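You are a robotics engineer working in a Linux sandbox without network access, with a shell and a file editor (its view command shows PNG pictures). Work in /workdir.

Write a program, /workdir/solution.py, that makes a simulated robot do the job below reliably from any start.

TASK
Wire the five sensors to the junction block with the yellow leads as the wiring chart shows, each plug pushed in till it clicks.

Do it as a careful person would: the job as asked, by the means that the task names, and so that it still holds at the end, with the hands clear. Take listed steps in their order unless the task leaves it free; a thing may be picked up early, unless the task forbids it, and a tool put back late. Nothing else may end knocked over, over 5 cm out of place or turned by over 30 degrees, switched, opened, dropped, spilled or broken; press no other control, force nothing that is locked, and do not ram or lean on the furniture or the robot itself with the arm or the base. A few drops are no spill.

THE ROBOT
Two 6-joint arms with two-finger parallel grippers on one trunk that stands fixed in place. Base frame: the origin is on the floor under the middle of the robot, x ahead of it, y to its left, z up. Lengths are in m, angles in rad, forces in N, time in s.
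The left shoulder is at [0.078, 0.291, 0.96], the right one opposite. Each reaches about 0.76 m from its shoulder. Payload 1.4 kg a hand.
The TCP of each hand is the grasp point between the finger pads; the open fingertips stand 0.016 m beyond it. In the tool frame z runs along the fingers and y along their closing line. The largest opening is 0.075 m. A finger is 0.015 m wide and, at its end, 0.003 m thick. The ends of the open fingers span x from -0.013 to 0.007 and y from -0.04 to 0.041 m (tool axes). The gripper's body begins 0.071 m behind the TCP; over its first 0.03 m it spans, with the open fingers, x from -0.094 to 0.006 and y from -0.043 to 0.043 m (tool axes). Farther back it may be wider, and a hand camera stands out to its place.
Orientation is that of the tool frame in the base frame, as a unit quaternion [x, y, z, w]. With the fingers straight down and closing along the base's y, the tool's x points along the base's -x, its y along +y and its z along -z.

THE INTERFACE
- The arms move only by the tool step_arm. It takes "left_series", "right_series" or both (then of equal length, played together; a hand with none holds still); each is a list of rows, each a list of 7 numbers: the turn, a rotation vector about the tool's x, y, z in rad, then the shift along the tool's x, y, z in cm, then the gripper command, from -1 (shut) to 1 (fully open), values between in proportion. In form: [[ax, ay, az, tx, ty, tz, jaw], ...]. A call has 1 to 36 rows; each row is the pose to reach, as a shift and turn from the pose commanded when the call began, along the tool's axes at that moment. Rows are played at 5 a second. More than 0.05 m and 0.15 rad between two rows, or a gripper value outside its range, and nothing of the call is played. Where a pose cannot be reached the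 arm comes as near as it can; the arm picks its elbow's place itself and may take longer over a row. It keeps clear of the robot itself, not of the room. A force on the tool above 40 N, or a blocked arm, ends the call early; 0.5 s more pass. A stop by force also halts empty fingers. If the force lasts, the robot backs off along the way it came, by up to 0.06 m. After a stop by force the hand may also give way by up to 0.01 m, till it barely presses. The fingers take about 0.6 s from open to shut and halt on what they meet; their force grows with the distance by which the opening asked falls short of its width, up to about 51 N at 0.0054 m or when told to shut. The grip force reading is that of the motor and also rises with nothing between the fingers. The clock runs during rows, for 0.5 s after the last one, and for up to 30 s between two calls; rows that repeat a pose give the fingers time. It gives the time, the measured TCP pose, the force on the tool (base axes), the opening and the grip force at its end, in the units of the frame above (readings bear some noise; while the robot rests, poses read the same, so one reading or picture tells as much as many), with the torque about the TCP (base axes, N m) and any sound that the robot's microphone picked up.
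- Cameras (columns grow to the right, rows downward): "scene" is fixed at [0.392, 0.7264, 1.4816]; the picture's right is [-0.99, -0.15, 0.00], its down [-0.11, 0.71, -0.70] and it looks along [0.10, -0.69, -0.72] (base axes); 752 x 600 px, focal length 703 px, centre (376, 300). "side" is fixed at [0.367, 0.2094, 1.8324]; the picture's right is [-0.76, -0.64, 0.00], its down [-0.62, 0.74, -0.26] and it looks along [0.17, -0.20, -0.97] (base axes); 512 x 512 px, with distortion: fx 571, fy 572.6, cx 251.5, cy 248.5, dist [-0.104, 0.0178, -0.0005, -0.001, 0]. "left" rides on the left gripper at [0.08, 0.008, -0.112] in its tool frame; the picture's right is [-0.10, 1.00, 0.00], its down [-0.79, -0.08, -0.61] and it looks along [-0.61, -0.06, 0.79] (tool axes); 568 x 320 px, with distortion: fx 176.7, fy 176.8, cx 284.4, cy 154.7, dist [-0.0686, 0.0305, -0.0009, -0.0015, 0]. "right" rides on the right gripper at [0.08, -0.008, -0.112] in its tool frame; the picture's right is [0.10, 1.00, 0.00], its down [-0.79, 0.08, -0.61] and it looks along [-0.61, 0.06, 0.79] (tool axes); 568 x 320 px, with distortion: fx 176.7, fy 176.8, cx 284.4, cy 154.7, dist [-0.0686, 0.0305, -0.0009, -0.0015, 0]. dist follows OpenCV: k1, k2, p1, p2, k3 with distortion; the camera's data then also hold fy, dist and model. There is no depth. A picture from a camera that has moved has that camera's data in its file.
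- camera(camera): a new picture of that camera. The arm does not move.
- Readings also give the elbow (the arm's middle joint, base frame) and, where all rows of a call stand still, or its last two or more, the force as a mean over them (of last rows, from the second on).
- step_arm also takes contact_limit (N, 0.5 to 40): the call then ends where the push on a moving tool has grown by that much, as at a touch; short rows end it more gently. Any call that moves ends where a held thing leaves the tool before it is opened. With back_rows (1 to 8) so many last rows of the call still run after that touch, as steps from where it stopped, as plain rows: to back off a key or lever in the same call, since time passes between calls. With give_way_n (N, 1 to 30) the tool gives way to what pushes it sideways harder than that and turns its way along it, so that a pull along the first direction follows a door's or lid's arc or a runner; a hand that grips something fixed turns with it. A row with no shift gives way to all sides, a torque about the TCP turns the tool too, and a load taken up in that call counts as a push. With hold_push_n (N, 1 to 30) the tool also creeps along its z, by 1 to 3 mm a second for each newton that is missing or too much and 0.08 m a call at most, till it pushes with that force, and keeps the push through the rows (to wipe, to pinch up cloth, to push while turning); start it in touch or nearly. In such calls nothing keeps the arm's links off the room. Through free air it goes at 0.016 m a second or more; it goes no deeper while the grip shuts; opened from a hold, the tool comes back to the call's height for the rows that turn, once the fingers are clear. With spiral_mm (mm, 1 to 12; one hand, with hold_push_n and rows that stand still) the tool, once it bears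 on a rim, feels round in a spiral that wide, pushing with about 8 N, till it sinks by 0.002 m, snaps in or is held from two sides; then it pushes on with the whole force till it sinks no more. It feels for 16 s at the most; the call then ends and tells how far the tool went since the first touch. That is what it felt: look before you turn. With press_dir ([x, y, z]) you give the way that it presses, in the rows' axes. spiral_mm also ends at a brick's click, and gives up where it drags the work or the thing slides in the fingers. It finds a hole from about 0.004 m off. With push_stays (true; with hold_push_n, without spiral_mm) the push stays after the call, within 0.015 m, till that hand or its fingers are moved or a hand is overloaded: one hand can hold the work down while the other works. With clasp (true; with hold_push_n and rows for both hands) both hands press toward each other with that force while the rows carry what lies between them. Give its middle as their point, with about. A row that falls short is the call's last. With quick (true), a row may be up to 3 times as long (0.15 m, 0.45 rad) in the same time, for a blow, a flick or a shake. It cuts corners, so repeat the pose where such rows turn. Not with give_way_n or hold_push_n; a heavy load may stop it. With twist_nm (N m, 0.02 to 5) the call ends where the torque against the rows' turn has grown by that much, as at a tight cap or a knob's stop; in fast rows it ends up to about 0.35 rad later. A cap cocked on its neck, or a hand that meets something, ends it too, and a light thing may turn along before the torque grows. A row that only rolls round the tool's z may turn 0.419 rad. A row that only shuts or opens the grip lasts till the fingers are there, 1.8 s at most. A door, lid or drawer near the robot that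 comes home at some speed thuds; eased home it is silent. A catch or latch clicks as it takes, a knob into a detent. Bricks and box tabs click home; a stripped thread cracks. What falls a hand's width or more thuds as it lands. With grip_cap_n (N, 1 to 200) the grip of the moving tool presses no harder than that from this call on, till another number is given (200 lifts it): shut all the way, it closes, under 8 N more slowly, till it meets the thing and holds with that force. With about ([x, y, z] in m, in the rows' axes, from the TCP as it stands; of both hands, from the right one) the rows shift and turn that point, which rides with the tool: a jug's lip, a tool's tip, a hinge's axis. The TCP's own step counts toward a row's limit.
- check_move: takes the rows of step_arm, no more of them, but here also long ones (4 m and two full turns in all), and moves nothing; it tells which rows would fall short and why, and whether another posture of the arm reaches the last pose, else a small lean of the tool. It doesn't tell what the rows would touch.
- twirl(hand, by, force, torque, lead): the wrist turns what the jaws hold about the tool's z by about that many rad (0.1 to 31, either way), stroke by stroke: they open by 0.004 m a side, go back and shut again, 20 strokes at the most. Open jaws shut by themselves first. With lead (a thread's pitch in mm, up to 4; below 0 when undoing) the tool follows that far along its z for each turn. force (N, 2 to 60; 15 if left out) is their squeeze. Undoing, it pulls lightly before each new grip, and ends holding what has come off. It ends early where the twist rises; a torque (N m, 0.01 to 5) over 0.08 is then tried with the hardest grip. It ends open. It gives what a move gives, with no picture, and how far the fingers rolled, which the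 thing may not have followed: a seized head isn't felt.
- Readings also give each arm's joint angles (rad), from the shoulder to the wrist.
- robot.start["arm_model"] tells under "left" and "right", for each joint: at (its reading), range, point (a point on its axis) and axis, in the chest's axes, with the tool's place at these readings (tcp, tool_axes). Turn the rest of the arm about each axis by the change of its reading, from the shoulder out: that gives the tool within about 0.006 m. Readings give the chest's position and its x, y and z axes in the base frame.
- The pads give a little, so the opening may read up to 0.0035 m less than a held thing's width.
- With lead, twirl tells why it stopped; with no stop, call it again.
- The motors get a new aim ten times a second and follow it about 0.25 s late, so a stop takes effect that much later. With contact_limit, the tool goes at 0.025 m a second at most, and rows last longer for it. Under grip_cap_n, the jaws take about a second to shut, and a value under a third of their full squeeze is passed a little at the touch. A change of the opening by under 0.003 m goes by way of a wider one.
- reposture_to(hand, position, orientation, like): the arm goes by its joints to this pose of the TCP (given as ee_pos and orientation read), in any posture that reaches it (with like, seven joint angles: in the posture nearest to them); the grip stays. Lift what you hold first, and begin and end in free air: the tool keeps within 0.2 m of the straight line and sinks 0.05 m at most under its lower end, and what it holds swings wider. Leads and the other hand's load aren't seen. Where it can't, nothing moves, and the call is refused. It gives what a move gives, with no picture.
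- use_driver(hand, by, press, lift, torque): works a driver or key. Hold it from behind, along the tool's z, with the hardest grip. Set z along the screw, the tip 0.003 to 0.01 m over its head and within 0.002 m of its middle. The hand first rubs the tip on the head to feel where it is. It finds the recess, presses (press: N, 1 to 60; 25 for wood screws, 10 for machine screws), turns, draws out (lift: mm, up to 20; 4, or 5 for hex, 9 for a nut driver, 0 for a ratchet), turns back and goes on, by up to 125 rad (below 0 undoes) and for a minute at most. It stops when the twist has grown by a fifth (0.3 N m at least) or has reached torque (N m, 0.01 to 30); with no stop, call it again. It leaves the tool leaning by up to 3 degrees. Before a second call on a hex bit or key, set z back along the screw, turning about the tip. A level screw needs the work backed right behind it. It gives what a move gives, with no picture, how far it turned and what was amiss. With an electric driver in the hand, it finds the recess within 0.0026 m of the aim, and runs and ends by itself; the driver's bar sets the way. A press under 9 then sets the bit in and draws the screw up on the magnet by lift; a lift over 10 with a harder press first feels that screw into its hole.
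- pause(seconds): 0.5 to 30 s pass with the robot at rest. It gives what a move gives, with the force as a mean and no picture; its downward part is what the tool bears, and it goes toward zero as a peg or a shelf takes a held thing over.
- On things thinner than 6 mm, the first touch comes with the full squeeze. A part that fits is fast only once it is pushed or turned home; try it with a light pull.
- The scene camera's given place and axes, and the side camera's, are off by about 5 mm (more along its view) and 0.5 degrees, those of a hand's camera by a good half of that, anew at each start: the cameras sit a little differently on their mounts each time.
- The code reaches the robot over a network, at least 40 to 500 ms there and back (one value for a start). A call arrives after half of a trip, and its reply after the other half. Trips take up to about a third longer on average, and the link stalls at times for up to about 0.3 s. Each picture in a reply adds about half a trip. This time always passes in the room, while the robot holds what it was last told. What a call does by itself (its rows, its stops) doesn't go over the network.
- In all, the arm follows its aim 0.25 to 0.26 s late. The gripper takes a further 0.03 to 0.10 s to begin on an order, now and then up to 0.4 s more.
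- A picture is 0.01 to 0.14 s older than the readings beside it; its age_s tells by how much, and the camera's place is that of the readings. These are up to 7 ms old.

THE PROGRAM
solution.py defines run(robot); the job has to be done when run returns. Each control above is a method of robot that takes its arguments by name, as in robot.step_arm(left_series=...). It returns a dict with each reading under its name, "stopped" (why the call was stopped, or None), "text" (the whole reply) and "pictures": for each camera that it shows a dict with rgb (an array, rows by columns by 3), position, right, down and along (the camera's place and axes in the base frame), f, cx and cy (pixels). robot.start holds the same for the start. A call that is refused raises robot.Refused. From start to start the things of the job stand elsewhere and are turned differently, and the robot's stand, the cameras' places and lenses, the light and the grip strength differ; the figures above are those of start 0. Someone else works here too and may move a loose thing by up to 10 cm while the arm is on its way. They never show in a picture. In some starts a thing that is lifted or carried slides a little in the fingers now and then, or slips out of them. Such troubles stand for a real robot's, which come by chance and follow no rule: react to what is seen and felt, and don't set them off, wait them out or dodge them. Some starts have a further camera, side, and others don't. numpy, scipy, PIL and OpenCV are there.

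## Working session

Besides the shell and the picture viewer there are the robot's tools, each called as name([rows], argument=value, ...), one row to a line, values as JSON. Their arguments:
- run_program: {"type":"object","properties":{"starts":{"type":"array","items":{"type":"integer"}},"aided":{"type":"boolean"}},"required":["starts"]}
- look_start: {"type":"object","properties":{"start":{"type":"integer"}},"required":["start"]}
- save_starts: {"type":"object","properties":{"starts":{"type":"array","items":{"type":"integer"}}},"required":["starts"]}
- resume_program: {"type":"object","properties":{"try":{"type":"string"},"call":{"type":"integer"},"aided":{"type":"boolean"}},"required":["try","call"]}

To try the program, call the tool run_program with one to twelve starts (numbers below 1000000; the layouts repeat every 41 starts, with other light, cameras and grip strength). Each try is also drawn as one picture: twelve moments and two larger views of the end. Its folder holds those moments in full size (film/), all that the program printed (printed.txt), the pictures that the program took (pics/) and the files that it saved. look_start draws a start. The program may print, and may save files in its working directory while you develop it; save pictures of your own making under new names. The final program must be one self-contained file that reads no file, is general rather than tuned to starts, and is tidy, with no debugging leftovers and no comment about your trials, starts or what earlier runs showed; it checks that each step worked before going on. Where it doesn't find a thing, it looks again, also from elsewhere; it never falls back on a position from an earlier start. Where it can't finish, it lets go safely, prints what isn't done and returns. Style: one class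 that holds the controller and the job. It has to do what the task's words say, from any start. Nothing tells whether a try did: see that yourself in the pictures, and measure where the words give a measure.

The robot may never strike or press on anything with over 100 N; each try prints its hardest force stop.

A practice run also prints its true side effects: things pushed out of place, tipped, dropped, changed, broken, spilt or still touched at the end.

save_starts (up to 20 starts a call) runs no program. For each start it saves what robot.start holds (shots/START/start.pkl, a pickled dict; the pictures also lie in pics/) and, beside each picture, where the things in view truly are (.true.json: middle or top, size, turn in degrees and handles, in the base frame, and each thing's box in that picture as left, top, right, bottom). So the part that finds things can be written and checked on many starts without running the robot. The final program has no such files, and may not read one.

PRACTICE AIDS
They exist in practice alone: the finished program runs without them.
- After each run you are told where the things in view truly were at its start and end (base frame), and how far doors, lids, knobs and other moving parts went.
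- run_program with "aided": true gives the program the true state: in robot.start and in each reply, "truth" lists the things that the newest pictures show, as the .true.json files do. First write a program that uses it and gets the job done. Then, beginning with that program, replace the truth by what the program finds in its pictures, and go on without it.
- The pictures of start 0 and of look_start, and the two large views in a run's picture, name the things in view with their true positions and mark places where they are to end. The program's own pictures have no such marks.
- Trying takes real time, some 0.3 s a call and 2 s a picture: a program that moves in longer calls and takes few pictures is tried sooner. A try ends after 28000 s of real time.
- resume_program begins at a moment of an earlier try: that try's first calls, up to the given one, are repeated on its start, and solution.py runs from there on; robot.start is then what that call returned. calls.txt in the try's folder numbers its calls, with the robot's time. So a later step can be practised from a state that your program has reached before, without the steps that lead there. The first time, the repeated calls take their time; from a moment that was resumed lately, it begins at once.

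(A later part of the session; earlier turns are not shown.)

```bash
cd /workdir; ls; ls runs | tail -20; wc -l src/*; cat solution.py; cat dev/lab.py
```

```text
build.sh
dev
pics
runs
shots
solution.py
src
start0
tmp
016_start5
017_start5
018_start5
019_start5
020_start1
020_start12
020_start17
020_start9
021_start11
021_start7
022_start12
022_start18
022_start2
022_start7
023_start12
023_start18
023_start2
023_start5
023_start7
023_start9
  163 src/00_head.py
   94 src/10_kin.py
   62 src/15_clear.py
  128 src/20_move.py
  235 src/30_plate.py
  123 src/40_plug.py
   62 src/45_held.py
  233 src/50_hand.py
  100 src/70_job.py
 1200 total
import sys; sys.path.insert(0,'/workdir/dev')
from lab import *
def survey(w):
    for h in HANDS: w.park(h)
    if 'side' in w.cams: w.look('side',tag='survey')
    v=w.look('scene',tag='survey'); L=w.tleads()
    for l in L:
        for p in l:
            p.up=p.tilt<20 and p.c[2]>w.table+0.04; p.z=p.c[2]-w.table
            f=w.fit_plug(v,p.c,w.plate[:3,1],0.006,np.pi); p.way=f.way; p.waist=f.waist; p.waist[2]=w.ground(p.waist)+PLUG_RADIUS
    w.checkpoint(); return v,L
def job(w):
    w.cams=list(w.robot.start['pictures']); w.p(w.prepare())
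    for sensor,port in [(7,0),(8,4),(6,3),(5,1),(9,2)]:
        anchor=None
        for socket in (port,sensor):
            for k in range(4):
                v,L=survey(w); L=[l for l in L if len(l)==2]
                if anchor is None:
                    l=min([l for l in L if not(l[0].up or l[1].up)],key=lambda l:l[0].waist[0]+l[1].waist[0]); p=min(l,key=lambda p:p.waist[1]*SOCKETS[sensor,1])
                else: l=[l for l in L if l[0].up!=l[1].up][0]; p=l[int(l[0].up)]
                q=[x for x in l if x is not p][0]
                o=k!=2 and w.plan_plug(p,socket,k); w.p('PLUG',socket,w.on_plate(p.waist),p.way,p.z,o and (o.hand,o.style.yaw,o.style.tilt,o.style.lean))
                if not o:
                    o=w.plan_shift(p,socket,q.c,v,k); w.p('SHIFT',o and (o.hand,o.style.yaw,o.style.tilt,o.style.lean,w.on_plate(o.place.waist),o.place.way))
                    if not o: return
                    w.shift(p,o,anchor)
                elif w.plug_in(p,socket,o,anchor): break
            else: return
            anchor=apply(w.plate,SOCKETS[socket]+0.04*UP)
    survey(w)
run=guarded(job)
import sys, pickle, os, time
sys.path.insert(0,'/workdir/dev')
from wiring import *
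np.set_printoptions(precision=4,suppress=True,linewidth=170)
def true_plate(P): return pose(np.eye(3),[0.265+0.05*round((P[0,3]-0.265)/0.05),0.04+0.05*round((P[1,3]-0.04)/0.05),0.772])
class Lab(Wiring):
    """development wrapper: logs, checkpoints"""
    def __init__(s,robot,state=None):
        s.out=open('out.txt','w',buffering=1); s.log=[]
        if state:
            super().__init__(Record(start=pickle.load(open('/workdir/shots/0/start.pkl','rb')))); s.__dict__.update(pickle.load(open(state,'rb'))); s.robot=robot; s.pattern=s.plug_pattern()
            s.reading.update({k:v for k,v in robot.start.items()})
        else: super().__init__(robot); s.calls=0
        outer=s
        class R:
            start=robot.start; Refused=robot.Refused
            def __getattr__(_,n):
                f=getattr(robot,n)
                def g(**kw):
                    outer.calls+=1; r=f(**kw)
                    if 'truth' in r: outer.truth=r['truth']
                    if n!='camera':
                        for l in r['text'].split('\n'):
                            if l.strip() and not l.startswith(('left_','right_','chest','clock','left joints','right joints','stops so')): outer.p('   >>',n,l)
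                    return r
                return g
        s.robot=R(); s.truth=robot.start.get('truth')
    def p(s,*a): print(f'[{s.calls} {s.reading["clock"]:.0f}s]',' '.join(str(round(x,4) if isinstance(x,float) else x) for x in a).replace('array','').replace('namespace','').replace('np.float64',''),file=s.out)
    def look(s,name,fix=True,tag=''):
        e0=s.tool(name) if name in HANDS else None; v=super().look(name,fix)
        if fix and name in HANDS and (not v.fixed or np.abs(s.err(name,e0)[0]).max()>4): s.p('look',name,v.fixed,np.round(v.support),*s.err(name,e0))
        s.log.append(dict(cam=name,tag=f'{s.calls} {tag}',pic=dict(rgb=v.rgb.astype(np.uint8)),view={k:x for k,x in v.__dict__.items() if k!='rgb'},plate=s.plate,truth=s.truth,seated=set(s.seated),
                     tool={h:s.tool(h) for h in HANDS},error={h:s.error[h].copy() for h in HANDS},r={k:x for k,x in s.reading.items() if k not in('pictures','arm_model','truth')}))
        return v
    def checkpoint(s,name=None):
        pickle.dump({k:({a:b for a,b in v.items() if a!='pictures'} if k=='reading' else v) for k,v in s.__dict__.items() if k not in('out','log','robot')},open(f'state_{s.calls}.pkl','wb')); s.p('CHECKPOINT',name)
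    def save(s): pickle.dump(s.log,open('log.pkl','wb'))
    def tplugs(s): return [t for t in s.truth if t['name']=='sensor plug']
    def tnear(s,p):
        t=min(s.tplugs(),key=lambda t:np.linalg.norm(np.subtract(t['centre'],p))); return np.array(t['centre']),t['tilt'],t['yaw']
    def own(s): return s.plate@np.linalg.inv(true_plate(s.plate))
    def tleads(s):
        L=[]
        for t in s.truth:
            if t['name']=='sensor lead' or (t['name']=='sensor plug' and (not L or len(L[-1])==2)): L.append([])
            if t['name']=='sensor plug': L[-1].append(Record(c=apply(s.own(),t['centre']),tilt=t['tilt']))
        return L
    def report(s,h,held,tag):
        T=s.tool(h); c=held.tip-0.0225*held.way; out=''
        P=[p for l in s.tleads() for p in l if np.linalg.norm(p.c-apply(T,c))<0.02] if s.truth else []
        if P: out=f'err {np.round(1000*(apply(np.linalg.inv(T),P[0].c)-c),1)} tilt {P[0].tilt} at {np.round(1000*s.on_plate(P[0].c),1)}'
        s.p(tag,'est',np.round(held.tip*1000,1),round(np.degrees(np.arctan2(held.way[0],held.way[2]))),round(getattr(held,'match',0),2),'tilt',round(np.degrees(np.arccos(-T[2,:3]@held.way))),out)
    def err(s,h,goal):
        t=s.tool(h); return np.round((t[:3,3]-goal[:3,3])*1000,1),np.round(np.degrees(Rotation.from_matrix(t[:3,:3]@goal[:3,:3].T).as_rotvec()),1)
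    def go(s,h,goal,**kw):
        q=s.posture(h,goal)
        if s.margin(h,q)<0: s.p('MARGIN',s.margin(h,q),q)
        return s.play(h,[q],**kw)
def guarded(f,state=None):
    def run(robot):
        w=Lab(robot,state)
        try: f(w)
        except Exception:
            import traceback; w.p(traceback.format_exc()); print(traceback.format_exc())
        w.save()
    return run
```

```bash
cd /workdir; cat src/00_head.py src/10_kin.py src/15_clear.py src/20_move.py
```

```text
"""Wire five sensors to the junction block as the wiring chart shows."""
import itertools
from types import SimpleNamespace as Record

import cv2
import numpy as np
from scipy.optimize import least_squares, linear_sum_assignment
from scipy.spatial.transform import Rotation

HANDS = {"left": 1, "right": -1}
UP = np.array([0.0, 0.0, 1.0])
MM = 0.001

COLOURS = {"blue": (35, 90, 195), "red": (195, 35, 40), "purple": (135, 70, 185),
           "orange": (240, 120, 30), "green": (35, 135, 65), "yellow": (215, 205, 35),
           "white": (235, 235, 235), "dark": (50, 50, 53), "steel": (160, 165, 170),
           "wood": (175, 145, 105)}
YELLOW, WHITE, DARK, STEEL, WOOD = range(5, 10)
SENSOR_NAMES = ("RAM UP", "RAM DOWN", "GAUGE", "FEEDER", "DIAL")

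# The mounting plate in mm, from the mouth of the middle port: x away from the labels, y along it.
PORT_Y = (84, 42, 0, -42, -84)
SENSOR_Y = (305, 235, 165, -185, -275)
SENSOR_X, SENSOR_Z, PLATE_Z, TABLE_Z = 2, 8, -26, -32
SOCKETS = np.array([(0, y, 0) for y in PORT_Y] + [(SENSOR_X, y, SENSOR_Z) for y in SENSOR_Y]) * MM

# A plug from its tip back, in mm: where each part begins and ends, its radius and its look.
BLACK, METAL, CABLE = range(3)
PLUG = ((0, 10, 2.2, METAL), (10, 19, 6.3, METAL), (19, 38.5, 5.8, BLACK), (38.5, 49, 3, BLACK),
        (49, 57, 2, CABLE))
PLUG_RADIUS, PIN_RADIUS, CABLE_RADIUS, LEAD = 0.0065, 0.0022, 0.002, 0.508
PIN, WAIST, GRIP, TAIL = 0.010, 0.028, 0.034, 0.049

# The hand in its tool frame.
FINGER_APEX = np.array([0.006, 0.0387, 0.0145])
FINGER = np.array([(7, 0, 15), (-4, 0, 15), (7, 3, 15), (7, 0, -60), (7, 30, -50),
                   (-94, 0, -50)]) * MM
AJAR, PINCH, CRUISE = 0.024, 0.0075, 0.16
LIGHT, GENTLE, FIRM = 3, 6, 200

# The trunk and the arms' pedestals as boxes, from the chest.
TRUNK = np.array([(-0.2, -0.44, -0.2, 0.16, 0.44, -0.097), (0, 0.25, -0.2, 0.11, 0.35, 0.04),
                  (0, -0.35, -0.2, 0.11, -0.25, 0.04)])
JOINT_STIFFNESS = np.array([80, 80, 80, 12, 12, 12])
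JOINT_LAG = np.array([0.005, 0.012, 0.009, 0.010, 0.009, 0.007])

# What is calibrated for each arm, and the spread expected of it.
BASE, OFFSET, SAG, MOUNT, LOCAL = (slice(0, 3), slice(3, 9), slice(9, 13), slice(13, 19),
                                   slice(19, 25))
SPREAD = np.r_[[0.012] * 3, 0.015, 0.01, 0.015, 0.035, 0.025, 0.05, [0.008] * 4,
               [0.003] * 3, [0.007] * 3, [0.0012] * 3, [0.004] * 3]


def unit(v):
    v = np.asarray(v, float)
    return v / np.maximum(np.linalg.norm(v, axis=-1, keepdims=True), 1e-12)


def turn(v):
    return Rotation.from_rotvec(v).as_matrix()


def pose(rotation, position):
    matrix = np.eye(4)
    matrix[:3, :3], matrix[:3, 3] = rotation, position
    return matrix


def axes(z, x):
    """The rotation with this z axis and its x axis nearest to x."""
    z = unit(z)
    x = unit(np.asarray(x, float) - np.dot(x, z) * z)
    return np.column_stack([x, np.cross(z, x), z])


def nudge(v):
    """A pose from a shift and a rotation vector."""
    return pose(turn(v[3:]), v[:3])


def between(a, b):
    """The shift and rotation vector that lead from pose a to pose b, in a's axes."""
    step = np.linalg.inv(a) @ b
    return np.r_[step[:3, 3], Rotation.from_matrix(step[:3, :3]).as_rotvec()]


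def apply(matrix, points):
    return np.asarray(points, float) @ matrix[:3, :3].T + matrix[:3, 3]


def shifted(matrix, by):
    return pose(matrix[:3, :3], matrix[:3, 3] + by)


def gap(points, boxes):
    """The distance of each point from each box (low corner, high corner); negative inside."""
    out = np.maximum(boxes[:, :3] - points[:, None], points[:, None] - boxes[:, 3:])
    return np.linalg.norm(np.maximum(out, 0), axis=2) + np.minimum(out.max(2), 0)


def project(view, points, place=None):
    """Pixels of world points; what lies behind the camera lands far outside the picture."""
    place = view.pose if place is None else place
    local = (np.asarray(points, float) - place[:3, 3]) @ place[:3, :3]
    depth = np.maximum(local[..., 2], 1e-5)
    x, y = np.clip(local[..., 0] / depth, -3, 3), np.clip(local[..., 1] / depth, -3, 3)
    k1, k2, p1, p2, k3 = view.dist
    r = x * x + y * y
    gain = 1 + r * (k1 + r * (k2 + r * k3))
    u = x * gain + 2 * p1 * x * y + p2 * (r + 2 * x * x)
    v = y * gain + p1 * (r + 2 * y * y) + 2 * p2 * x * y
    return np.stack([view.K[0, 0] * u + view.K[0, 2], view.K[1, 1] * v + view.K[1, 2]], -1)


def sight(view, pixels):
    """Unit directions of pixels in the world."""
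    pixels = np.asarray(pixels, float)
    flat = cv2.undistortPointsIter(pixels.reshape(-1, 1, 2), view.K, view.dist, None, None,
                                   (3, 30, 1e-8)).reshape(-1, 2)
    rays = np.c_[flat, np.ones(len(flat))] @ view.pose[:3, :3].T
    return unit(rays).reshape(pixels.shape[:-1] + (3,))


def at_height(view, pixels, z):
    rays, eye = sight(view, pixels), view.pose[:3, 3]
    return eye + rays * (z - eye[2]) / np.minimum(rays[..., 2:], -1e-3)


def sample(image, pixels, outside=0.0):
    """The image at a 2-D array of pixels."""
    pixels = np.clip(pixels, -10, 5000).astype(np.float32)
    return cv2.remap(image, pixels[..., 0], pixels[..., 1], cv2.INTER_LINEAR,
                     borderValue=(outside,) * 4)


def blur(image, sigma):
    return cv2.GaussianBlur(image, (0, 0), sigma)


def ramp(value, low, high):
    return np.clip((value - low) / (high - low), 0, 1)


class Wiring:
    """The controller of both arms and the wiring job."""

    def __init__(self, robot):
        self.robot = robot
        self.reading = dict(robot.start)
        self.links = {hand: self.measure_links(hand) for hand in HANDS}
        self.error = {hand: np.zeros(len(SPREAD)) for hand in HANDS}
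        self.doubt = {hand: np.diag(SPREAD ** 2) for hand in HANDS}
        self.aim = {hand: self.joints(hand) for hand in HANDS}
        self.load = {hand: np.zeros(6) for hand in HANDS}
        self.sounds = []
        self.fixed_at = dict(self.aim)
        self.jaw = {hand: 0.075 for hand in HANDS}
        self.stripes = list(range(5))
        self.pattern = self.plug_pattern()
        self.plate = None
        self.table = None
        self.chart = None
        self.seated = set()

    # ---------------------------------------------------------------- kinematics

    def measure_links(self, hand):
        """Link lengths and joint ranges, from the arm model turned to a square posture."""
        model = self.robot.start["arm_model"][hand]
        square = np.array([0, 0, 0, np.pi / 2, 0, np.pi / 2, 0])
        chain, points, ranges = pose(np.eye(3), self.robot.start["chest position"]), [], []
        for joint, along in zip((0, 1, 3, 4, 5, 6), (2, 1, 1, 1, 2, 0)):
            point = apply(chain, model["point"][joint])
            axis = chain[:3, :3] @ unit(model["axis"][joint])
            rotation = turn(axis * (square[joint] - model["at"][joint]))
            chain = pose(rotation, point - rotation @ point) @ chain
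            points.append(point)
            ranges.append(np.sort(np.sign(axis[along]) * (model["range"][joint] - square[joint])))
        fore, tcp = points[3] - points[2], apply(chain, model["tcp"])
        return Record(foot=np.r_[points[0][:2], points[1][2]], shoulder=(points[1] - points[0])[0],
                      upper=(points[2] - points[1])[2], fore=np.hypot(fore[0], fore[2]),
                      bend=np.arctan2(fore[0], fore[2]), wrist=(points[4] - points[3])[0],
                      tool=np.array([points[5][2] - tcp[2], 0, tcp[0] - points[4][0]]),
                      ranges=np.array(ranges))

    def forward(self, hand, q):
        arm = self.links[hand]
        fore, pitch = q[1] + q[2] + arm.bend, q[1] + q[2] + q[3]
        reach = (arm.shoulder + arm.upper * np.sin(q[1]) + arm.fore * np.sin(fore)
                 + arm.wrist * np.cos(pitch))
        height = arm.upper * np.cos(q[1]) + arm.fore * np.cos(fore) - arm.wrist * np.sin(pitch)
        a, b, c, d, e = turn([[0, 0, q[0]], [0, pitch, 0], [0, 0, q[4]], [q[5], 0, 0],
                              [0, np.pi / 2, 0]])
        rotation = a @ b @ c @ d @ e
        return pose(rotation, arm.foot + a @ [reach, 0, height] + rotation @ arm.tool)

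    def inverse(self, hand, tool):
        """Joint angles for a pose; beyond reach the elbow's angle leaves its range."""
        arm = self.links[hand]
        centre = apply(tool, -arm.tool) - arm.foot
        swing = np.arctan2(centre[1], centre[0])
        m = turn([0, 0, -swing]) @ tool[:3, :3]
        pitch = np.arctan2(-m[2, 2], m[0, 2])
        reach = np.hypot(centre[0], centre[1]) - arm.shoulder - arm.wrist * np.cos(pitch)
        height = centre[2] + arm.wrist * np.sin(pitch)
        cosine = (reach ** 2 + height ** 2 - arm.upper ** 2 - arm.fore ** 2) / (
            2 * arm.upper * arm.fore)
        elbow = np.arccos(max(cosine, -1)) if cosine <= 1 else 1 - cosine
        lean = np.arctan2(reach, height) - np.arctan2(arm.fore * np.sin(elbow),
                                                      arm.upper + arm.fore * np.cos(elbow))
        return np.array([swing, lean, elbow - arm.bend, pitch - lean - elbow + arm.bend,
                         np.arcsin(np.clip(m[1, 2], -1, 1)), np.arctan2(m[1, 0], m[1, 1])])

    def jacobian(self, hand, q, point):
        """How a point of the tool moves with each joint."""
        here = apply(self.forward(hand, q), point)
        return np.array([apply(self.forward(hand, q + 1e-5 * step), point) - here
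                         for step in np.eye(6)]).T / 1e-5

    def margin(self, hand, q):
        """How far (rad) a posture is from the joints' ends and from a straight elbow."""
        arm = self.links[hand]
        return min((q - arm.ranges[:, 0]).min(), (arm.ranges[:, 1] - q).min(),
                   (q[2] + arm.bend - 0.2) / 2)

    def read_pose(self, hand):
        return pose(Rotation.from_quat(self.reading[hand + "_orientation"]).as_matrix(),
                    self.reading[hand + "_ee_pos"])

    def joints(self, hand):
        return self.inverse(hand, self.read_pose(hand))

    @staticmethod
    def joint_error(q, error):
        pitch = q[1] + q[2] + q[3]
        load = [2 * np.sin(q[1]) - 1, np.cos(q[1] + q[2]) - 1, np.cos(pitch),
                np.sin(pitch) * np.sin(q[4])]
        return error[OFFSET] + np.r_[0, error[SAG] * load, 0]

    def kinship(self, hand, q):
        """How much of the error seen at the last camera fix still holds in posture q."""
        return np.exp(-np.linalg.norm(q - self.fixed_at[hand]) / 0.8)

    def tool(self, hand, q=None, error=None):
        """Where the tool truly is when the joints read q."""
        q = self.joints(hand) if q is None else q
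        error = self.error[hand] if error is None else error
        arm = shifted(self.forward(hand, q + self.joint_error(q, error)), error[BASE])
        return arm @ nudge(error[LOCAL] * self.kinship(hand, q))

    def posture(self, hand, tool):
        """The joint readings at which the tool truly has this pose."""
        error = self.error[hand]
        tool = shifted(tool, -error[BASE])
        q = self.inverse(hand, tool) - error[OFFSET]
        tool = tool @ nudge(-error[LOCAL] * self.kinship(hand, q))
        return self.inverse(hand, tool) - self.joint_error(q, error)

    # ----------------------------------------------------------------- clearance

    @staticmethod
    def fittings():
        """The plate, the block and the sensors as boxes in the plate's frame."""
        return np.array([(-55, -340, TABLE_Z, 35, 350, PLATE_Z), (-40, -110, TABLE_Z, 20, 110, 0)]
                        + [(-38, y - 25, TABLE_Z, 18, y + 25, SENSOR_Z) for y in SENSOR_Y]) * MM

    def on_plate(self, points):
        return apply(np.linalg.inv(self.plate), points)

    def ground(self, points):
        """The height of the table or the plate under each of these points."""
        low, high = self.fittings()[0].reshape(2, 3)
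        points = self.on_plate(points)
        above_plate = ((points > low) & (points < high))[..., :2].all(-1)
        return self.table + (PLATE_Z - TABLE_Z) * MM * above_plate

    @staticmethod
    def hand_balls(opening):
        """Balls that cover the fingers, the gripper and the camera: centres and radii."""
        balls = [(-44, 0, z, 33) for z in (-120, -150, -175)]
        balls += [(87, 0, -125, 17), (55, 0, -132, 8), (20, 0, -138, 8)]
        for side in (1, -1):
            balls += [(x, 30 * side, -86, 17) for x in (-80, -44, -8)]
            for t in np.linspace(0.1, 1, 6):
                y = side * (opening / MM / 2 + 1.5 + 18 * t)
                balls += [(5 - 3 * t, y, 14 - 60 * t, 2 + 6 * t),
                          (-2 - 84 * t, y, 14 - 68 * t, 2 + 6 * t)]
        balls = np.array(balls) * MM
        return balls[:, :3], balls[:, 3]

    def room(self, hand, tool, push=None, point=None):
        """The hand's clearance (m) in a pose, where 0.1 rad to a joint's end counts as 1 cm."""
        aim = self.posture(hand, tool)
        if self.margin(hand, aim) < 0:
            return 0.1 * self.margin(hand, aim)
        room = 0.1 * self.margin(hand, aim)
        if push is not None:
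            aim = aim + self.strain(hand, aim, push, point)
        centres, radii = self.hand_balls(AJAR)
        balls, chest = apply(tool, centres), self.robot.start["chest position"]
        boxes = [*self.fittings()[1:], (-1, -1, -1, 1, 1, TABLE_Z * MM - 0.008),
                 (-0.1, -1, -1, 1, -0.5, 0.08)]
        boxes += [np.tile(SOCKETS[s], 2) + np.array([-5, -5, 0, 5, 5, 40]) * MM
                  for s in self.seated]
        gaps = [gap(self.on_plate(balls), np.array(boxes)), gap(balls - chest, TRUNK),
                gap(apply(self.forward(hand, aim), centres) - chest, TRUNK)]
        if self.chart is not None:
            gaps.append(gap(apply(np.linalg.inv(self.chart), balls), CHART_BOX))
        return min(room, 0.1 * self.margin(hand, aim), (np.hstack(gaps).min(1) - radii).min())

    def nearest_posture(self, hand, tool):
        """A posture within the joints' ranges that has the tool at or near this pose."""
        arm = self.links[hand]
        for _ in range(30):
            q = self.posture(hand, tool)
            if q[2] + arm.bend > 0.3:
                break
            tool = shifted(tool, 0.005 * unit((arm.foot - tool[:3, 3]) * [1, 1, 0]))
        return np.clip(q, arm.ranges[:, 0] + 0.03, arm.ranges[:, 1] - 0.03)

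    # -------------------------------------------------------------------- motion

    def note(self, reply):
        self.reading = reply
        self.sounds += str(reply.get("heard", "")).replace(",", " ").split()
        return reply

    def force(self, hand):
        return np.array(self.reading.get(hand + "_mean force",
                                         self.reading[hand + "_contact_force"]))

    def rows(self, hand, origin, postures):
        origin = self.forward(hand, origin)
        moves = [between(origin, self.forward(hand, q)) for q in postures]
        return {hand + "_series": [np.r_[m[3:], 100 * m[:3], self.jaw[hand] / 0.0375 - 1].tolist()
                                   for m in moves]}

    def relax(self, hand):
        """Command the arm to be where it is, so that its command is known again."""
        here = self.read_pose(hand)
        self.aim[hand], self.load[hand] = self.joints(hand), np.zeros(6)
        for away in (0, 0.005, 0.015):
            goal = shifted(here, [away, 0, away])
            try:
                self.note(self.robot.reposture_to(
                    hand=hand, position=goal[:3, 3].tolist(),
                    orientation=Rotation.from_matrix(goal[:3, :3]).as_quat().tolist(),
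                    like=list(self.reading[hand + "_joint angles"])))
            except self.robot.Refused:
                continue
            self.aim[hand] = self.inverse(hand, goal)
            return

    def play(self, hand, postures, **options):
        """Command these postures in turn, in steps short enough; True if all were played."""
        path = [self.aim[hand]]
        for goal in postures:
            start = path[-1]
            for count in itertools.count(1):
                steps = [start + (goal - start) * k / count for k in range(count + 1)]
                tools = [self.forward(hand, q) for q in steps]
                moves = np.array([between(a, b) for a, b in zip(tools, tools[1:])])
                if (np.linalg.norm(moves.reshape(-1, 2, 3), axis=2) < (0.04, 0.14)).all():
                    break
            path += steps[1:]
        for first in range(0, len(path) - 1, 36):
            part = path[first:first + 37]
            reply = self.note(self.robot.step_arm(**self.rows(hand, part[0], part[1:]), **options))
            self.aim[hand] = part[-1]
            if reply["stopped"] or "out of reach" in reply["text"]:
                self.relax(hand)
                return False
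        return True

    def set_jaw(self, hand, opening, rows=2, **options):
        self.jaw[hand] = opening
        return self.play(hand, [self.aim[hand]] * rows, **options)

    @staticmethod
    def lag(q):
        """How far each joint trails its command through friction."""
        return JOINT_LAG * [1, 0.55 + 1.1 * max(np.sin(q[1]), 0), 1, 1, 1, 1]

    def strain(self, hand, q, push, point):
        """How far the commands must lead the soft joints for a point of the tool to push so."""
        return self.jacobian(hand, q, point).T @ push / JOINT_STIFFNESS

    def glide(self, hand, goal, step=0.02, push=(0, 0, 0), point=(0, 0, 0), urge=2.0, **options):
        """Take the tool along a straight line, at its end pushing with a point of it.

        Each joint's command leads by its friction; a joint that fell short before leads by more,
        up to urge times as much.
        """
        q = self.joints(hand)
        start = self.tool(hand)
        move = between(start, goal)
        before, after = self.load[hand], self.strain(hand, self.posture(hand, goal), push, point)
        count = int(np.ceil(max(np.linalg.norm(move[:3]) / step, np.linalg.norm(move[3:]) / 0.1,
                                np.abs(after - before).max() / 0.015, 1)))
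        lead, path = self.aim[hand] - q - before, []
        for k in range(1, count + 1):
            ahead = self.posture(hand, start @ nudge(move * k / count))
            way, lag = np.sign(ahead - q), self.lag(ahead)
            share = ramp(np.abs(ahead - q) * count, 0.0005, 0.002)
            lead = np.clip(lead + share * (way * np.maximum(way * lead, 0.7 * lag) - lead),
                           -urge * lag, urge * lag)
            path.append(ahead + lead + before + (after - before) * k / count)
            q = ahead
        self.load[hand] = after
        return self.play(hand, path + path[-1:], **options)

    def settle(self, hand, goal, point, within, tries=4):
        """Close in on a pose until a point of the tool is within these x, y, z bounds of it."""
        for _ in range(tries):
            if (np.abs(apply(goal, point) - apply(self.tool(hand), point)) < within).all():
                break
            self.glide(hand, goal, 0.008)

    def travel(self, hand, goal, height=CRUISE, anchor=None):
        """Go up to this height over the plate, across, and down; never far from a lead's anchor."""
        start, first, last = self.tool(hand), self.joints(hand), self.nearest_posture(hand, goal)
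        ends = np.array([start[:3, 3], goal[:3, 3]])
        tops = np.c_[ends[:, :2], np.maximum(ends[:, 2], self.plate[2, 3] + height)]
        count = int(max(np.linalg.norm(tops[1] - tops[0]) / 0.035,
                        np.abs(last - first).max() / 0.12)) + 2
        rise, fall = ((tops - ends)[:, 2] / 0.035 + 2).astype(int)
        stations = [(0, p) for p in np.linspace(ends[0], tops[0], rise)[1:-1]]
        stations += zip(np.linspace(0, 1, count), np.linspace(*tops, count))
        stations += [(1, p) for p in np.linspace(tops[1], ends[1], fall)[1:-1]]
        path = []
        for share, place in stations:
            if anchor is not None:
                leash = max(0.8 * LEAD, *np.linalg.norm(ends - anchor, axis=1))
                place = anchor + unit(place - anchor) * min(np.linalg.norm(place - anchor), leash)
            rotation = self.tool(hand, first + share * (last - first))[:3, :3]
            path.append(self.nearest_posture(hand, pose(rotation, place)))
        self.load[hand] = np.zeros(6)
        return self.play(hand, path + [last] * 2)

    def park(self, hand):
        goal = pose(axes([0.2, 0.2 * HANDS[hand], -1], [-1, -0.5 * HANDS[hand], 0]),
                    self.links[hand].foot + [0.15, 0.19 * HANDS[hand], 0.04])
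        if np.linalg.norm(self.tool(hand)[:3, 3] - goal[:3, 3]) < 0.05:
            return True
        if self.plate is None:
            return self.play(hand, [self.posture(hand, goal)])
        return self.travel(hand, goal, 0.2)
```

```bash
cd /workdir; cat src/30_plate.py src/40_plug.py
```

```text
    # -------------------------------------------------- cameras and the mounting plate

    def view_of(self, name, picture):
        rotation = np.column_stack([picture["right"], picture["down"], picture["along"]])
        view = Record(name=name, rgb=np.asarray(picture["rgb"], np.float32), fixed=False,
                      pose=pose(Rotation.from_matrix(rotation).as_matrix(), picture["position"]),
                      K=np.array([[picture["f"], 0, picture["cx"]],
                                  [0, picture.get("fy", picture["f"]), picture["cy"]], [0, 0, 1]]),
                      dist=np.array(picture.get("dist", np.zeros(5)), float))
        if name in HANDS:
            view.q, view.opening = self.joints(name), self.reading[name + "_opening"]
            view.mount = np.linalg.inv(self.read_pose(name)) @ view.pose
            view.pose = self.eye(view)
        return view

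    def eye(self, view, error=None):
        """Where a hand's camera truly was."""
        error = self.error[view.name] if error is None else error
        return self.tool(view.name, view.q, error) @ view.mount @ nudge(error[MOUNT])

    def look(self, name, fix=True):
        """A new picture; a hand's picture also corrects that arm's calibration."""
        view = self.view_of(name, self.robot.camera(camera=name)["pictures"][name])
        if name in HANDS and fix:
            self.fix_hand(view)
        return view

    def plate_edges(self):
        """Points on the plate's colour edges: place, outward normal, both colours, weight."""
        rows = []

        def edge(a, b, z, normal, inner, outer, weight, count):
            for t in (np.arange(count) + 0.5) / count:
                x, y = np.add(a, np.subtract(b, a) * t)
                rows.append([x * MM, y * MM, z * MM, *normal, 0, inner, outer, weight])

        for y, s in itertools.product(PORT_Y, (1, -1)):
            edge((-33.4, y + 12.3 * s), (-16.8, y + 12.3 * s), 0, (0, s), WHITE, YELLOW, 1, 5)
            edge((-34.35, y + 6 * s), (-34.35, y + 11.5 * s), 0, (-1, 0), WHITE, YELLOW, 1, 2)
            edge((-15.75, y + 6 * s), (-15.75, y + 11.5 * s), 0, (1, 0), WHITE, YELLOW, 1, 3)
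        for y, stripe in zip(SENSOR_Y, self.stripes):
            edge((-34.85, y - 21), (-34.85, y + 21), SENSOR_Z, (-1, 0), WHITE, DARK, 0.7, 8)
            edge((-20.25, y - 21), (-20.25, y + 21), SENSOR_Z, (1, 0), WHITE, stripe, 1, 8)
            edge((-12.2, y - 21), (-12.2, y + 21), SENSOR_Z, (1, 0), stripe, DARK, 1, 8)
            for s in (1, -1):
                side = y + 23.35 * s
                edge((-18.8, side), (-13.7, side), SENSOR_Z, (0, s), stripe, DARK, 1, 3)
                edge((-33.4, side), (-21.8, side), SENSOR_Z, (0, s), WHITE, DARK, 0.7, 3)
        edge((20.2, -105), (20.2, 105), -1, (1, 0), YELLOW, STEEL, 0.7, 30)
        edge((-54.5, -330), (-54.5, 340), TABLE_Z + 4, (-1, 0), STEEL, WOOD, 0.2, 40)
        rows = np.array(rows)
        return Record(points=rows[:, :3], normals=rows[:, 3:6], inner=rows[:, 6].astype(int),
                      outer=rows[:, 7].astype(int), weight=rows[:, 8])

    def plate_patches(self):
        """Points inside the plate's coloured areas, and their colours."""
        rows = []
        for y, s in itertools.product(PORT_Y, (1, -1)):
            rows += [(x, y + 9 * s, 0, WHITE) for x in (-31, -25, -20)]
            rows += [(x, y + d * s, 0, YELLOW) for x, d in ((-25, 17), (-11, 12), (15, 6), (2, 16))]
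        for (y, stripe), d in itertools.product(zip(SENSOR_Y, self.stripes), range(-18, 19, 9)):
            rows += [(x, y + d, SENSOR_Z, colour) for x, colour in
                     ((-15.5, stripe), (-17, stripe), (-22.5, WHITE), (-9, DARK))]
        rows = np.array(rows)
        return rows[:, :3] * MM, rows[:, 3].astype(int)

    @staticmethod
    def colour_maps(rgb):
        """How much each pixel looks like each colour up to DARK."""
        value = rgb.max(2)
        tint, level = (rgb + 8) / (value[..., None] + 8), value / np.percentile(value, 75)
        maps = []
        for index, colour in enumerate(list(COLOURS.values())[:DARK]):
            gap = (tint - np.add(colour, 8) / (max(colour) + 8)) ** 2
            gap = gap @ (1, 1, 0.3 if index == YELLOW else 1)
            floor = 0.55 if index == WHITE else 0.2
            maps.append(np.exp(-gap / (0.03 if index >= YELLOW else 0.05))
                        * ramp(level, floor, floor + 0.25))
        return np.array(maps + [ramp(level, 0.65, 0.45)], np.float32)

    def match_colours(self, view, doubt):
        """The camera correction, drawn from its doubt, that best lays the plate on its colours."""
        points, colours = self.plate_patches()
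        points = apply(np.linalg.inv(view.pose) @ self.plate, points)
        maps = np.pad(self.colour_maps(view.rgb) - 0.25, ((0, 0), (1, 1), (1, 1)))
        root, random = np.linalg.cholesky(doubt), np.random.default_rng(0)
        draws = np.vstack([np.zeros(6), 1.3 * random.normal(size=(2500, 6))])
        for stage, sigma in enumerate((3, 2, 1.5, 1)):
            soft = np.array([blur(m, sigma) for m in maps])
            soft[:, [0, -1]] = soft[:, :, [0, -1]] = 0
            moves = draws @ root.T
            local = (points - moves[:, None, :3]) @ turn(moves[:, 3:])
            u, v = np.moveaxis(np.round(project(view, local, np.eye(4))).astype(int) + 1, -1, 0)
            score = soft[colours, v.clip(0, soft.shape[1] - 1), u.clip(0, soft.shape[2] - 1)]
            best = draws[np.argsort(0.3 * (draws ** 2).sum(1) - score.sum(1))[:20]]
            draws = np.vstack([best, np.repeat(best, 50, 0)
                               + 0.35 * 0.7 ** stage * random.normal(size=(1000, 6))])
        return root @ best[0]

    def match_edges(self, view, place, edges, reach):
        """Seek each edge point along its normal: points, pixels, normals, weights, total weight."""
        points = apply(self.plate, edges.points)
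        outward = edges.normals @ self.plate[:3, :3].T * MM
        pixels = project(view, points, place)
        along = project(view, points + np.cross(outward, UP), place) - pixels
        normals = unit(along[:, ::-1] * (1, -1))
        scale = (normals * (project(view, points + outward, place) - pixels)).sum(1)
        normals *= np.sign(scale)[:, None]
        steps = np.arange(-reach - 2, reach + 2.01, 0.5)
        profile = sample(view.rgb, pixels[:, None] + steps[:, None] * normals[:, None])
        palette = np.array(list(COLOURS.values()), float)
        inner, outer = palette[edges.inner], palette[edges.outer]
        contrast = np.linalg.norm(inner - outer, axis=1)[:, None]
        wanted = np.hstack([inner, outer])[:, None]
        seen = np.concatenate([profile[:, :-6], profile[:, 6:]], 2)
        gain = (seen * wanted).sum(2) / (wanted ** 2).sum(2)
        misfit = np.linalg.norm(seen - gain[..., None] * wanted, axis=2) / (gain * contrast + 1)
        slope = ((profile[:, 1:-5] - profile[:, 5:-1]) * (inner - outer)[:, None]).sum(2)
        slope /= contrast ** 2
        before, here, after, misfit = slope[:, :-2], slope[:, 1:-1], slope[:, 2:], misfit[:, 1:-1]
        merit = np.where((here >= before) & (here > after) & (misfit < 0.45) & (here > 0.15),
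                         here * (0.7 - misfit), -1)
        best = np.arange(len(merit)), merit.argmax(1)
        offset = steps[4:-4][best[1]] + 0.25 * (before - after)[best] / np.minimum(
            (before - 2 * here + after)[best], -1e-6)
        weight = (edges.weight * ramp(np.abs(scale), 0.15, 0.7)
                  * ramp(np.linalg.norm(along, axis=1), 0, 1)
                  * ((pixels > 4) & (pixels < np.array(view.rgb.shape[1::-1]) - 5)).all(1))
        found = (merit[best] > 0) & (weight > 0)
        pixels = pixels + offset[:, None] * normals
        return points[found], pixels[found], normals[found], weight[found], weight.sum()

    def register(self, view, doubt):
        """The camera correction that fits the plate, with its remaining doubt; None if unsure."""
        move, edges = self.match_colours(view, doubt), self.plate_edges()
        whiten = np.linalg.inv(np.linalg.cholesky(doubt))
        for reach in (5, 3, 2, 1.5):
            points, pixels, normals, weight, total = self.match_edges(
                view, view.pose @ nudge(move), edges, reach)

            def miss(v):
                return ((project(view, points, view.pose @ nudge(v)) - pixels) * normals).sum(1)

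            def cost(v):
                r = miss(v) / (0.3 * reach)
                return np.r_[np.sign(r) * np.sqrt(np.log1p(r * r)) * weight, whiten @ v]

            fit = least_squares(cost, move, x_scale=np.sqrt(np.diag(doubt)), max_nfev=25)
            move = fit.x
        support = weight[np.abs(miss(move)) < 0.7].sum()
        view.support = support, total
        if support < max(30, 0.45 * total):
            return None
        return move, np.linalg.inv(fit.jac.T @ fit.jac)

    def fix_hand(self, view):
        """Update an arm's calibration from how its camera sees the plate."""
        hand = view.name
        error, keep = self.error[hand], np.ones(len(SPREAD))
        keep[LOCAL] = 0.97 * self.kinship(hand, view.q)
        error *= keep
        doubt = self.doubt[hand] * np.outer(keep, keep) + np.diag((1 - keep ** 2) * SPREAD ** 2)
        self.fixed_at[hand], self.doubt[hand] = view.q, doubt
        view.pose = self.eye(view)
        slope = np.array([between(view.pose, self.eye(view, error + 1e-5 * step)) / 1e-5
                          for step in np.eye(len(SPREAD))]).T
        before = slope @ doubt @ slope.T
        found = self.register(view, before)
        if found:
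            gain = doubt @ slope.T @ np.linalg.inv(before)
            error += gain @ found[0]
            doubt += gain @ (found[1] - before) @ gain.T
            view.pose, view.fixed = self.eye(view), True

    def fix_fingers(self, views):
        """Calibrate a camera's mount from the open fingertips, dark in all of these views."""
        view, hand = views[-1], views[-1].name
        error, doubt = self.error[hand], self.doubt[hand]
        bright = np.max([v.rgb.max(2) / np.percentile(v.rgb.max(2), 75) for v in views], 0)

        def tips(e):
            return project(view, FINGER_APEX * [[1, 1, 1], [1, -1, 1]],
                           view.mount @ nudge(e[MOUNT])).ravel()

        grid = np.stack(np.meshgrid(np.arange(-14, 14.1, 0.25), np.arange(-14, 24.1, 0.25)), -1)
        seen = []
        for guess in tips(error).reshape(2, 2):
            patch = sample(bright.astype(np.float32), guess + grid)
            dark = patch < 0.5 * np.percentile(patch, 5) + 0.5 * min(np.percentile(patch, 70), 1.1)
            _, labels, stats, _ = cv2.connectedComponentsWithStats(dark.astype(np.uint8))
            if len(stats) < 2:
                return False
            finger = grid[labels == 1 + stats[1:, cv2.CC_STAT_AREA].argmax()]
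            top = finger[:, 1].min()
            seen += [guess[0] + finger[finger[:, 1] < top + 1.3, 0].mean(), guess[1] + top]
        miss = seen - tips(error)
        if np.abs(miss).max() > 13 or np.abs(miss[:2] - miss[2:]).max() > 7:
            return False
        slope = np.array([(tips(error + 1e-5 * step) - tips(error)) / 1e-5
                          for step in np.eye(len(SPREAD))]).T
        gain = doubt @ slope.T @ np.linalg.inv(slope @ doubt @ slope.T + 0.4 ** 2 * np.eye(4))
        error += gain @ miss
        doubt -= gain @ slope @ doubt
        return True

    def find_plate(self, view):
        """Seek the level plate anywhere before the robot; True if this view shows it."""
        cell, (points, colours) = 0.004, self.plate_patches()
        xs, ys = np.arange(0.05, 0.95, cell), np.arange(-0.8, 0.8, cell)
        maps, best = self.colour_maps(view.rgb), (0,)
        maps[:YELLOW] = maps[:YELLOW].max(0)
        for z in np.arange(0.65, 0.9, 0.02):
            pixels = project(view, np.stack(np.meshgrid(xs, ys, [z], indexing="ij"), -1)[:, :, 0])
            flat = np.pad([blur(sample(m, pixels), 0.8) for m in maps], ((0,), (90,), (90,)))
            for yaw in np.arange(-0.3, 0.31, 0.025):
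                cells = np.round(points @ turn(yaw * UP).T / cell).astype(int) + 90
                score = sum(flat[c, i:i + len(xs), j:j + len(ys)]
                            for c, (i, j, _) in zip(colours, cells))
                i, j = np.unravel_index(score.argmax(), score.shape)
                best = max(best, (score[i, j], xs[i], ys[j], z, yaw))
        if best[0] < 0.15 * len(points):
            return False
        self.plate = pose(turn(best[4] * UP), best[1:4])
        slope = np.array([between(view.pose, self.plate @ nudge(1e-5 * step)
                                  @ np.linalg.inv(self.plate) @ view.pose) / 1e-5
                          for step in np.eye(6)]).T
        spread = np.diag([0.006, 0.015, 0.015, 0.0003, 0.0003, 0.02]) ** 2
        found = self.register(view, slope @ spread @ slope.T)
        if not found:
            return False
        self.plate = view.pose @ np.linalg.inv(view.pose @ nudge(found[0])) @ self.plate
        self.plate = pose(axes(UP, self.plate[:3, 0]), self.plate[:3, 3])
        self.table = self.plate[2, 3] + TABLE_Z * MM
        return True

    # ------------------------------------------------------ seeing plugs and leads

    def camera_in_hand(self, view):
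        return view.mount @ nudge(self.error[view.name][MOUNT])

    def finger_mask(self, view):
        """1 where a view is free of its hand's fingers."""
        mask = np.ones(view.rgb.shape[:2], np.float32)
        if view.name in HANDS:
            for side in (1, -1):
                finger = project(view, (FINGER + [0, view.opening / 2, 0]) * [1, side, 1],
                                 self.camera_in_hand(view))
                cv2.fillConvexPoly(mask, cv2.convexHull(np.round(finger).astype(np.int32)), 0)
                mask[int(finger[3, 1]):, 160:-160] = 0
        return mask

    def lead_maps(self, view):
        """How black, metallic and cable-yellow each pixel is against the wood, and if it counts."""
        if not hasattr(view, "maps"):
            rgb = view.rgb + 4
            r, g, b = np.moveaxis(rgb, 2, 0)
            wooden = (r > 1.15 * b) & (r < 2.3 * b) & (g < 0.97 * r) & (g > 0.65 * r) & (r > 60)
            wood = np.median(rgb[wooden], 0) if wooden.sum() > 500 else COLOURS["wood"]
            r, g, b = np.moveaxis(np.log(rgb / wood), 2, 0)
            cable = ramp(g - b, 0.1, 0.35) * ramp(g - r, 0, 0.07) * ramp(g, -1.6, -1.1)
            black = ramp(np.exp(g), 0.7, 0.3) * (1 - cable) * ramp(b - r, -0.15, 0.15)
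            metal = ramp(b - r, 0.04, 0.25) * (1 - 0.6 * black)
            maps = np.dstack([black, metal, cable, np.ones_like(g)]).astype(np.float32)
            view.maps = blur(maps * self.finger_mask(view)[..., None], 0.5)
        return view.maps

    @staticmethod
    def plug_pattern():
        """Points in and around a plug: along, across, pixels further out; each map's weight."""
        rows = []
        for begin, end, radius, look in PLUG:
            count, weights = round((end - begin) / 2.2), np.r_[np.eye(3)[look], -0.5]
            for along, side in itertools.product(
                    begin + (np.arange(count) + 0.5) * (end - begin) / count, (1, -1)):
                for share, out in ((0.75, 1.3), (0.25, 2.5)) if radius > 5 else ((0.35, 1.5),):
                    rows.append([along * MM, side * share * radius * MM, 0, *weights])
                    rows.append([along * MM, side * radius * MM, side * out, *-weights])
        rows += [[along * MM, across * MM, 0, -0.5, -1, 0, 0.5]
                 for along in (-1.2, -3) for across in (-1, 0, 1)]
        rows = np.array(rows)
        return rows[:, :3].T, rows[:, 3:] / (0.5 * len(rows))

    def plug_score(self, view, tips, ways):
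        """How well plugs with these tips, pointing these ways, match a view: 1 at best."""
        (along, across, out), weights = self.pattern
        rays = tips - view.pose[:3, 3]
        across = across + out * (rays @ view.pose[:3, 2:3]) / view.K[0, 0]
        points = (tips[:, None] - along[:, None] * ways[:, None]
                  + across[..., None] * unit(np.cross(ways, rays))[:, None])
        return (sample(self.lead_maps(view), project(view, points)) * weights).sum((1, 2))

    @staticmethod
    def climb(score, spread, draws=1500):
        """The offsets within about this spread that maximise a score, and that score."""
        random = np.random.default_rng(0)
        tries = np.vstack([np.zeros(len(spread)), random.uniform(-1, 1, (draws, len(spread)))])
        for width in (0.15, 0.07, 0.03, 0.012, 0):
            values = score(tries * spread)
            best = tries[np.argsort(-values)[:8]]
            tries = np.vstack([best, np.repeat(best, 20, 0)
                               + width * random.normal(size=(160, len(spread)))])
        return best[0] * spread, values.max()

    def fit_plug(self, view, waist, way, reach, swing, draws=1500):
        """The lying plug that a view shows near this one."""
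        def plugs(offsets):
            return waist + offsets * [1, 1, 0], turn(offsets * UP) @ way

        def score(offsets):
            waists, ways = plugs(offsets)
            return self.plug_score(view, waists + WAIST * ways, ways)

        offsets, match = self.climb(score, [reach, reach, swing], draws)
        waist, way = plugs(offsets)
        return Record(waist=waist, way=way, match=match)

    def find_plugs(self, view):
        """All that looks like a plug lying on the table or the plate, the best first."""
        cell = 0.002
        grid = np.stack(np.meshgrid(np.arange(-0.14, 0.42, cell), np.arange(-0.56, 0.58, cell),
                                    [TABLE_Z * MM + PLUG_RADIUS], indexing="ij"), -1)[:, :, 0]
        flat = sample(self.lead_maps(view), project(view, apply(self.plate, grid)))
        black = flat[..., BLACK]
        spots = blur(black - cv2.morphologyEx(black, cv2.MORPH_OPEN, np.ones((13, 13))), 2)
        near_cable = cv2.dilate(blur(flat[..., CABLE], 1), np.ones((41, 41))) > 0.15
        peaks = (spots == cv2.dilate(spots, np.ones((7, 7)))) & (spots > 0.25) & near_cable
        places = grid[peaks][np.argsort(-spots[peaks])]
        places = places[gap(places, self.fittings()[1:]).min(1) > 0.003][:40]
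        plugs = [self.fit_plug(view, apply(self.plate, place), self.plate[:3, 1], 0.006, np.pi, 500)
                 for place in places]
        return sorted(plugs, key=lambda plug: -plug.match)

    def trace(self, view, plugs):
        """For each two plugs, the cost of the best lead-long yellow line that joins them."""
        step, bends = 0.008, np.linspace(-0.45, 0.45, 11)
        cable = self.lead_maps(view)[..., CABLE]
        cable = cable - cv2.morphologyEx(cable, cv2.MORPH_OPEN, np.ones((15, 15)))
        tails = np.array([plug.waist - (TAIL - WAIST) * plug.way for plug in plugs])[:, :2]
        headings = np.array([np.arctan2(plug.way[1], plug.way[0]) for plug in plugs])
        costs = np.full((len(plugs),) * 2, float(LEAD / step))
        for index, tail in enumerate(tails):
            at, heading, cost = tail[None], headings[[index]] + np.pi, np.zeros(1)
            for count in range(1, round(LEAD / step) + 3):
                heading = (heading[:, None] + bends).ravel()
                cost = (cost[:, None] + 4 * bends ** 2).ravel()
                at = np.repeat(at, len(bends), 0) + step * np.c_[np.cos(heading), np.sin(heading)]
                points = np.c_[at, np.full(len(at), self.table + 0.002 + 0.004 / count)]
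                cost = cost + 1 - sample(cable, project(view, points[None]))[0]
                order = np.argsort(cost)
                cells = np.round(np.c_[at / 0.002, heading / 0.2][order]) @ [1, 2e3, 4e6]
                keep = order[np.sort(np.unique(cells, return_index=True)[1])[:400]]
                at, heading, cost = at[keep], heading[keep], cost[keep]
                arrival = (cost[:, None] + ((at[:, None] - tails) ** 2).sum(2) / 0.005 ** 2
                           + 4 * (1 - np.cos(heading[:, None] - headings))
                           + ((count * step - LEAD) / 0.008) ** 2)
                costs[index] = np.minimum(costs[index], arrival.min(0))
        return np.minimum(costs, costs.T)
```

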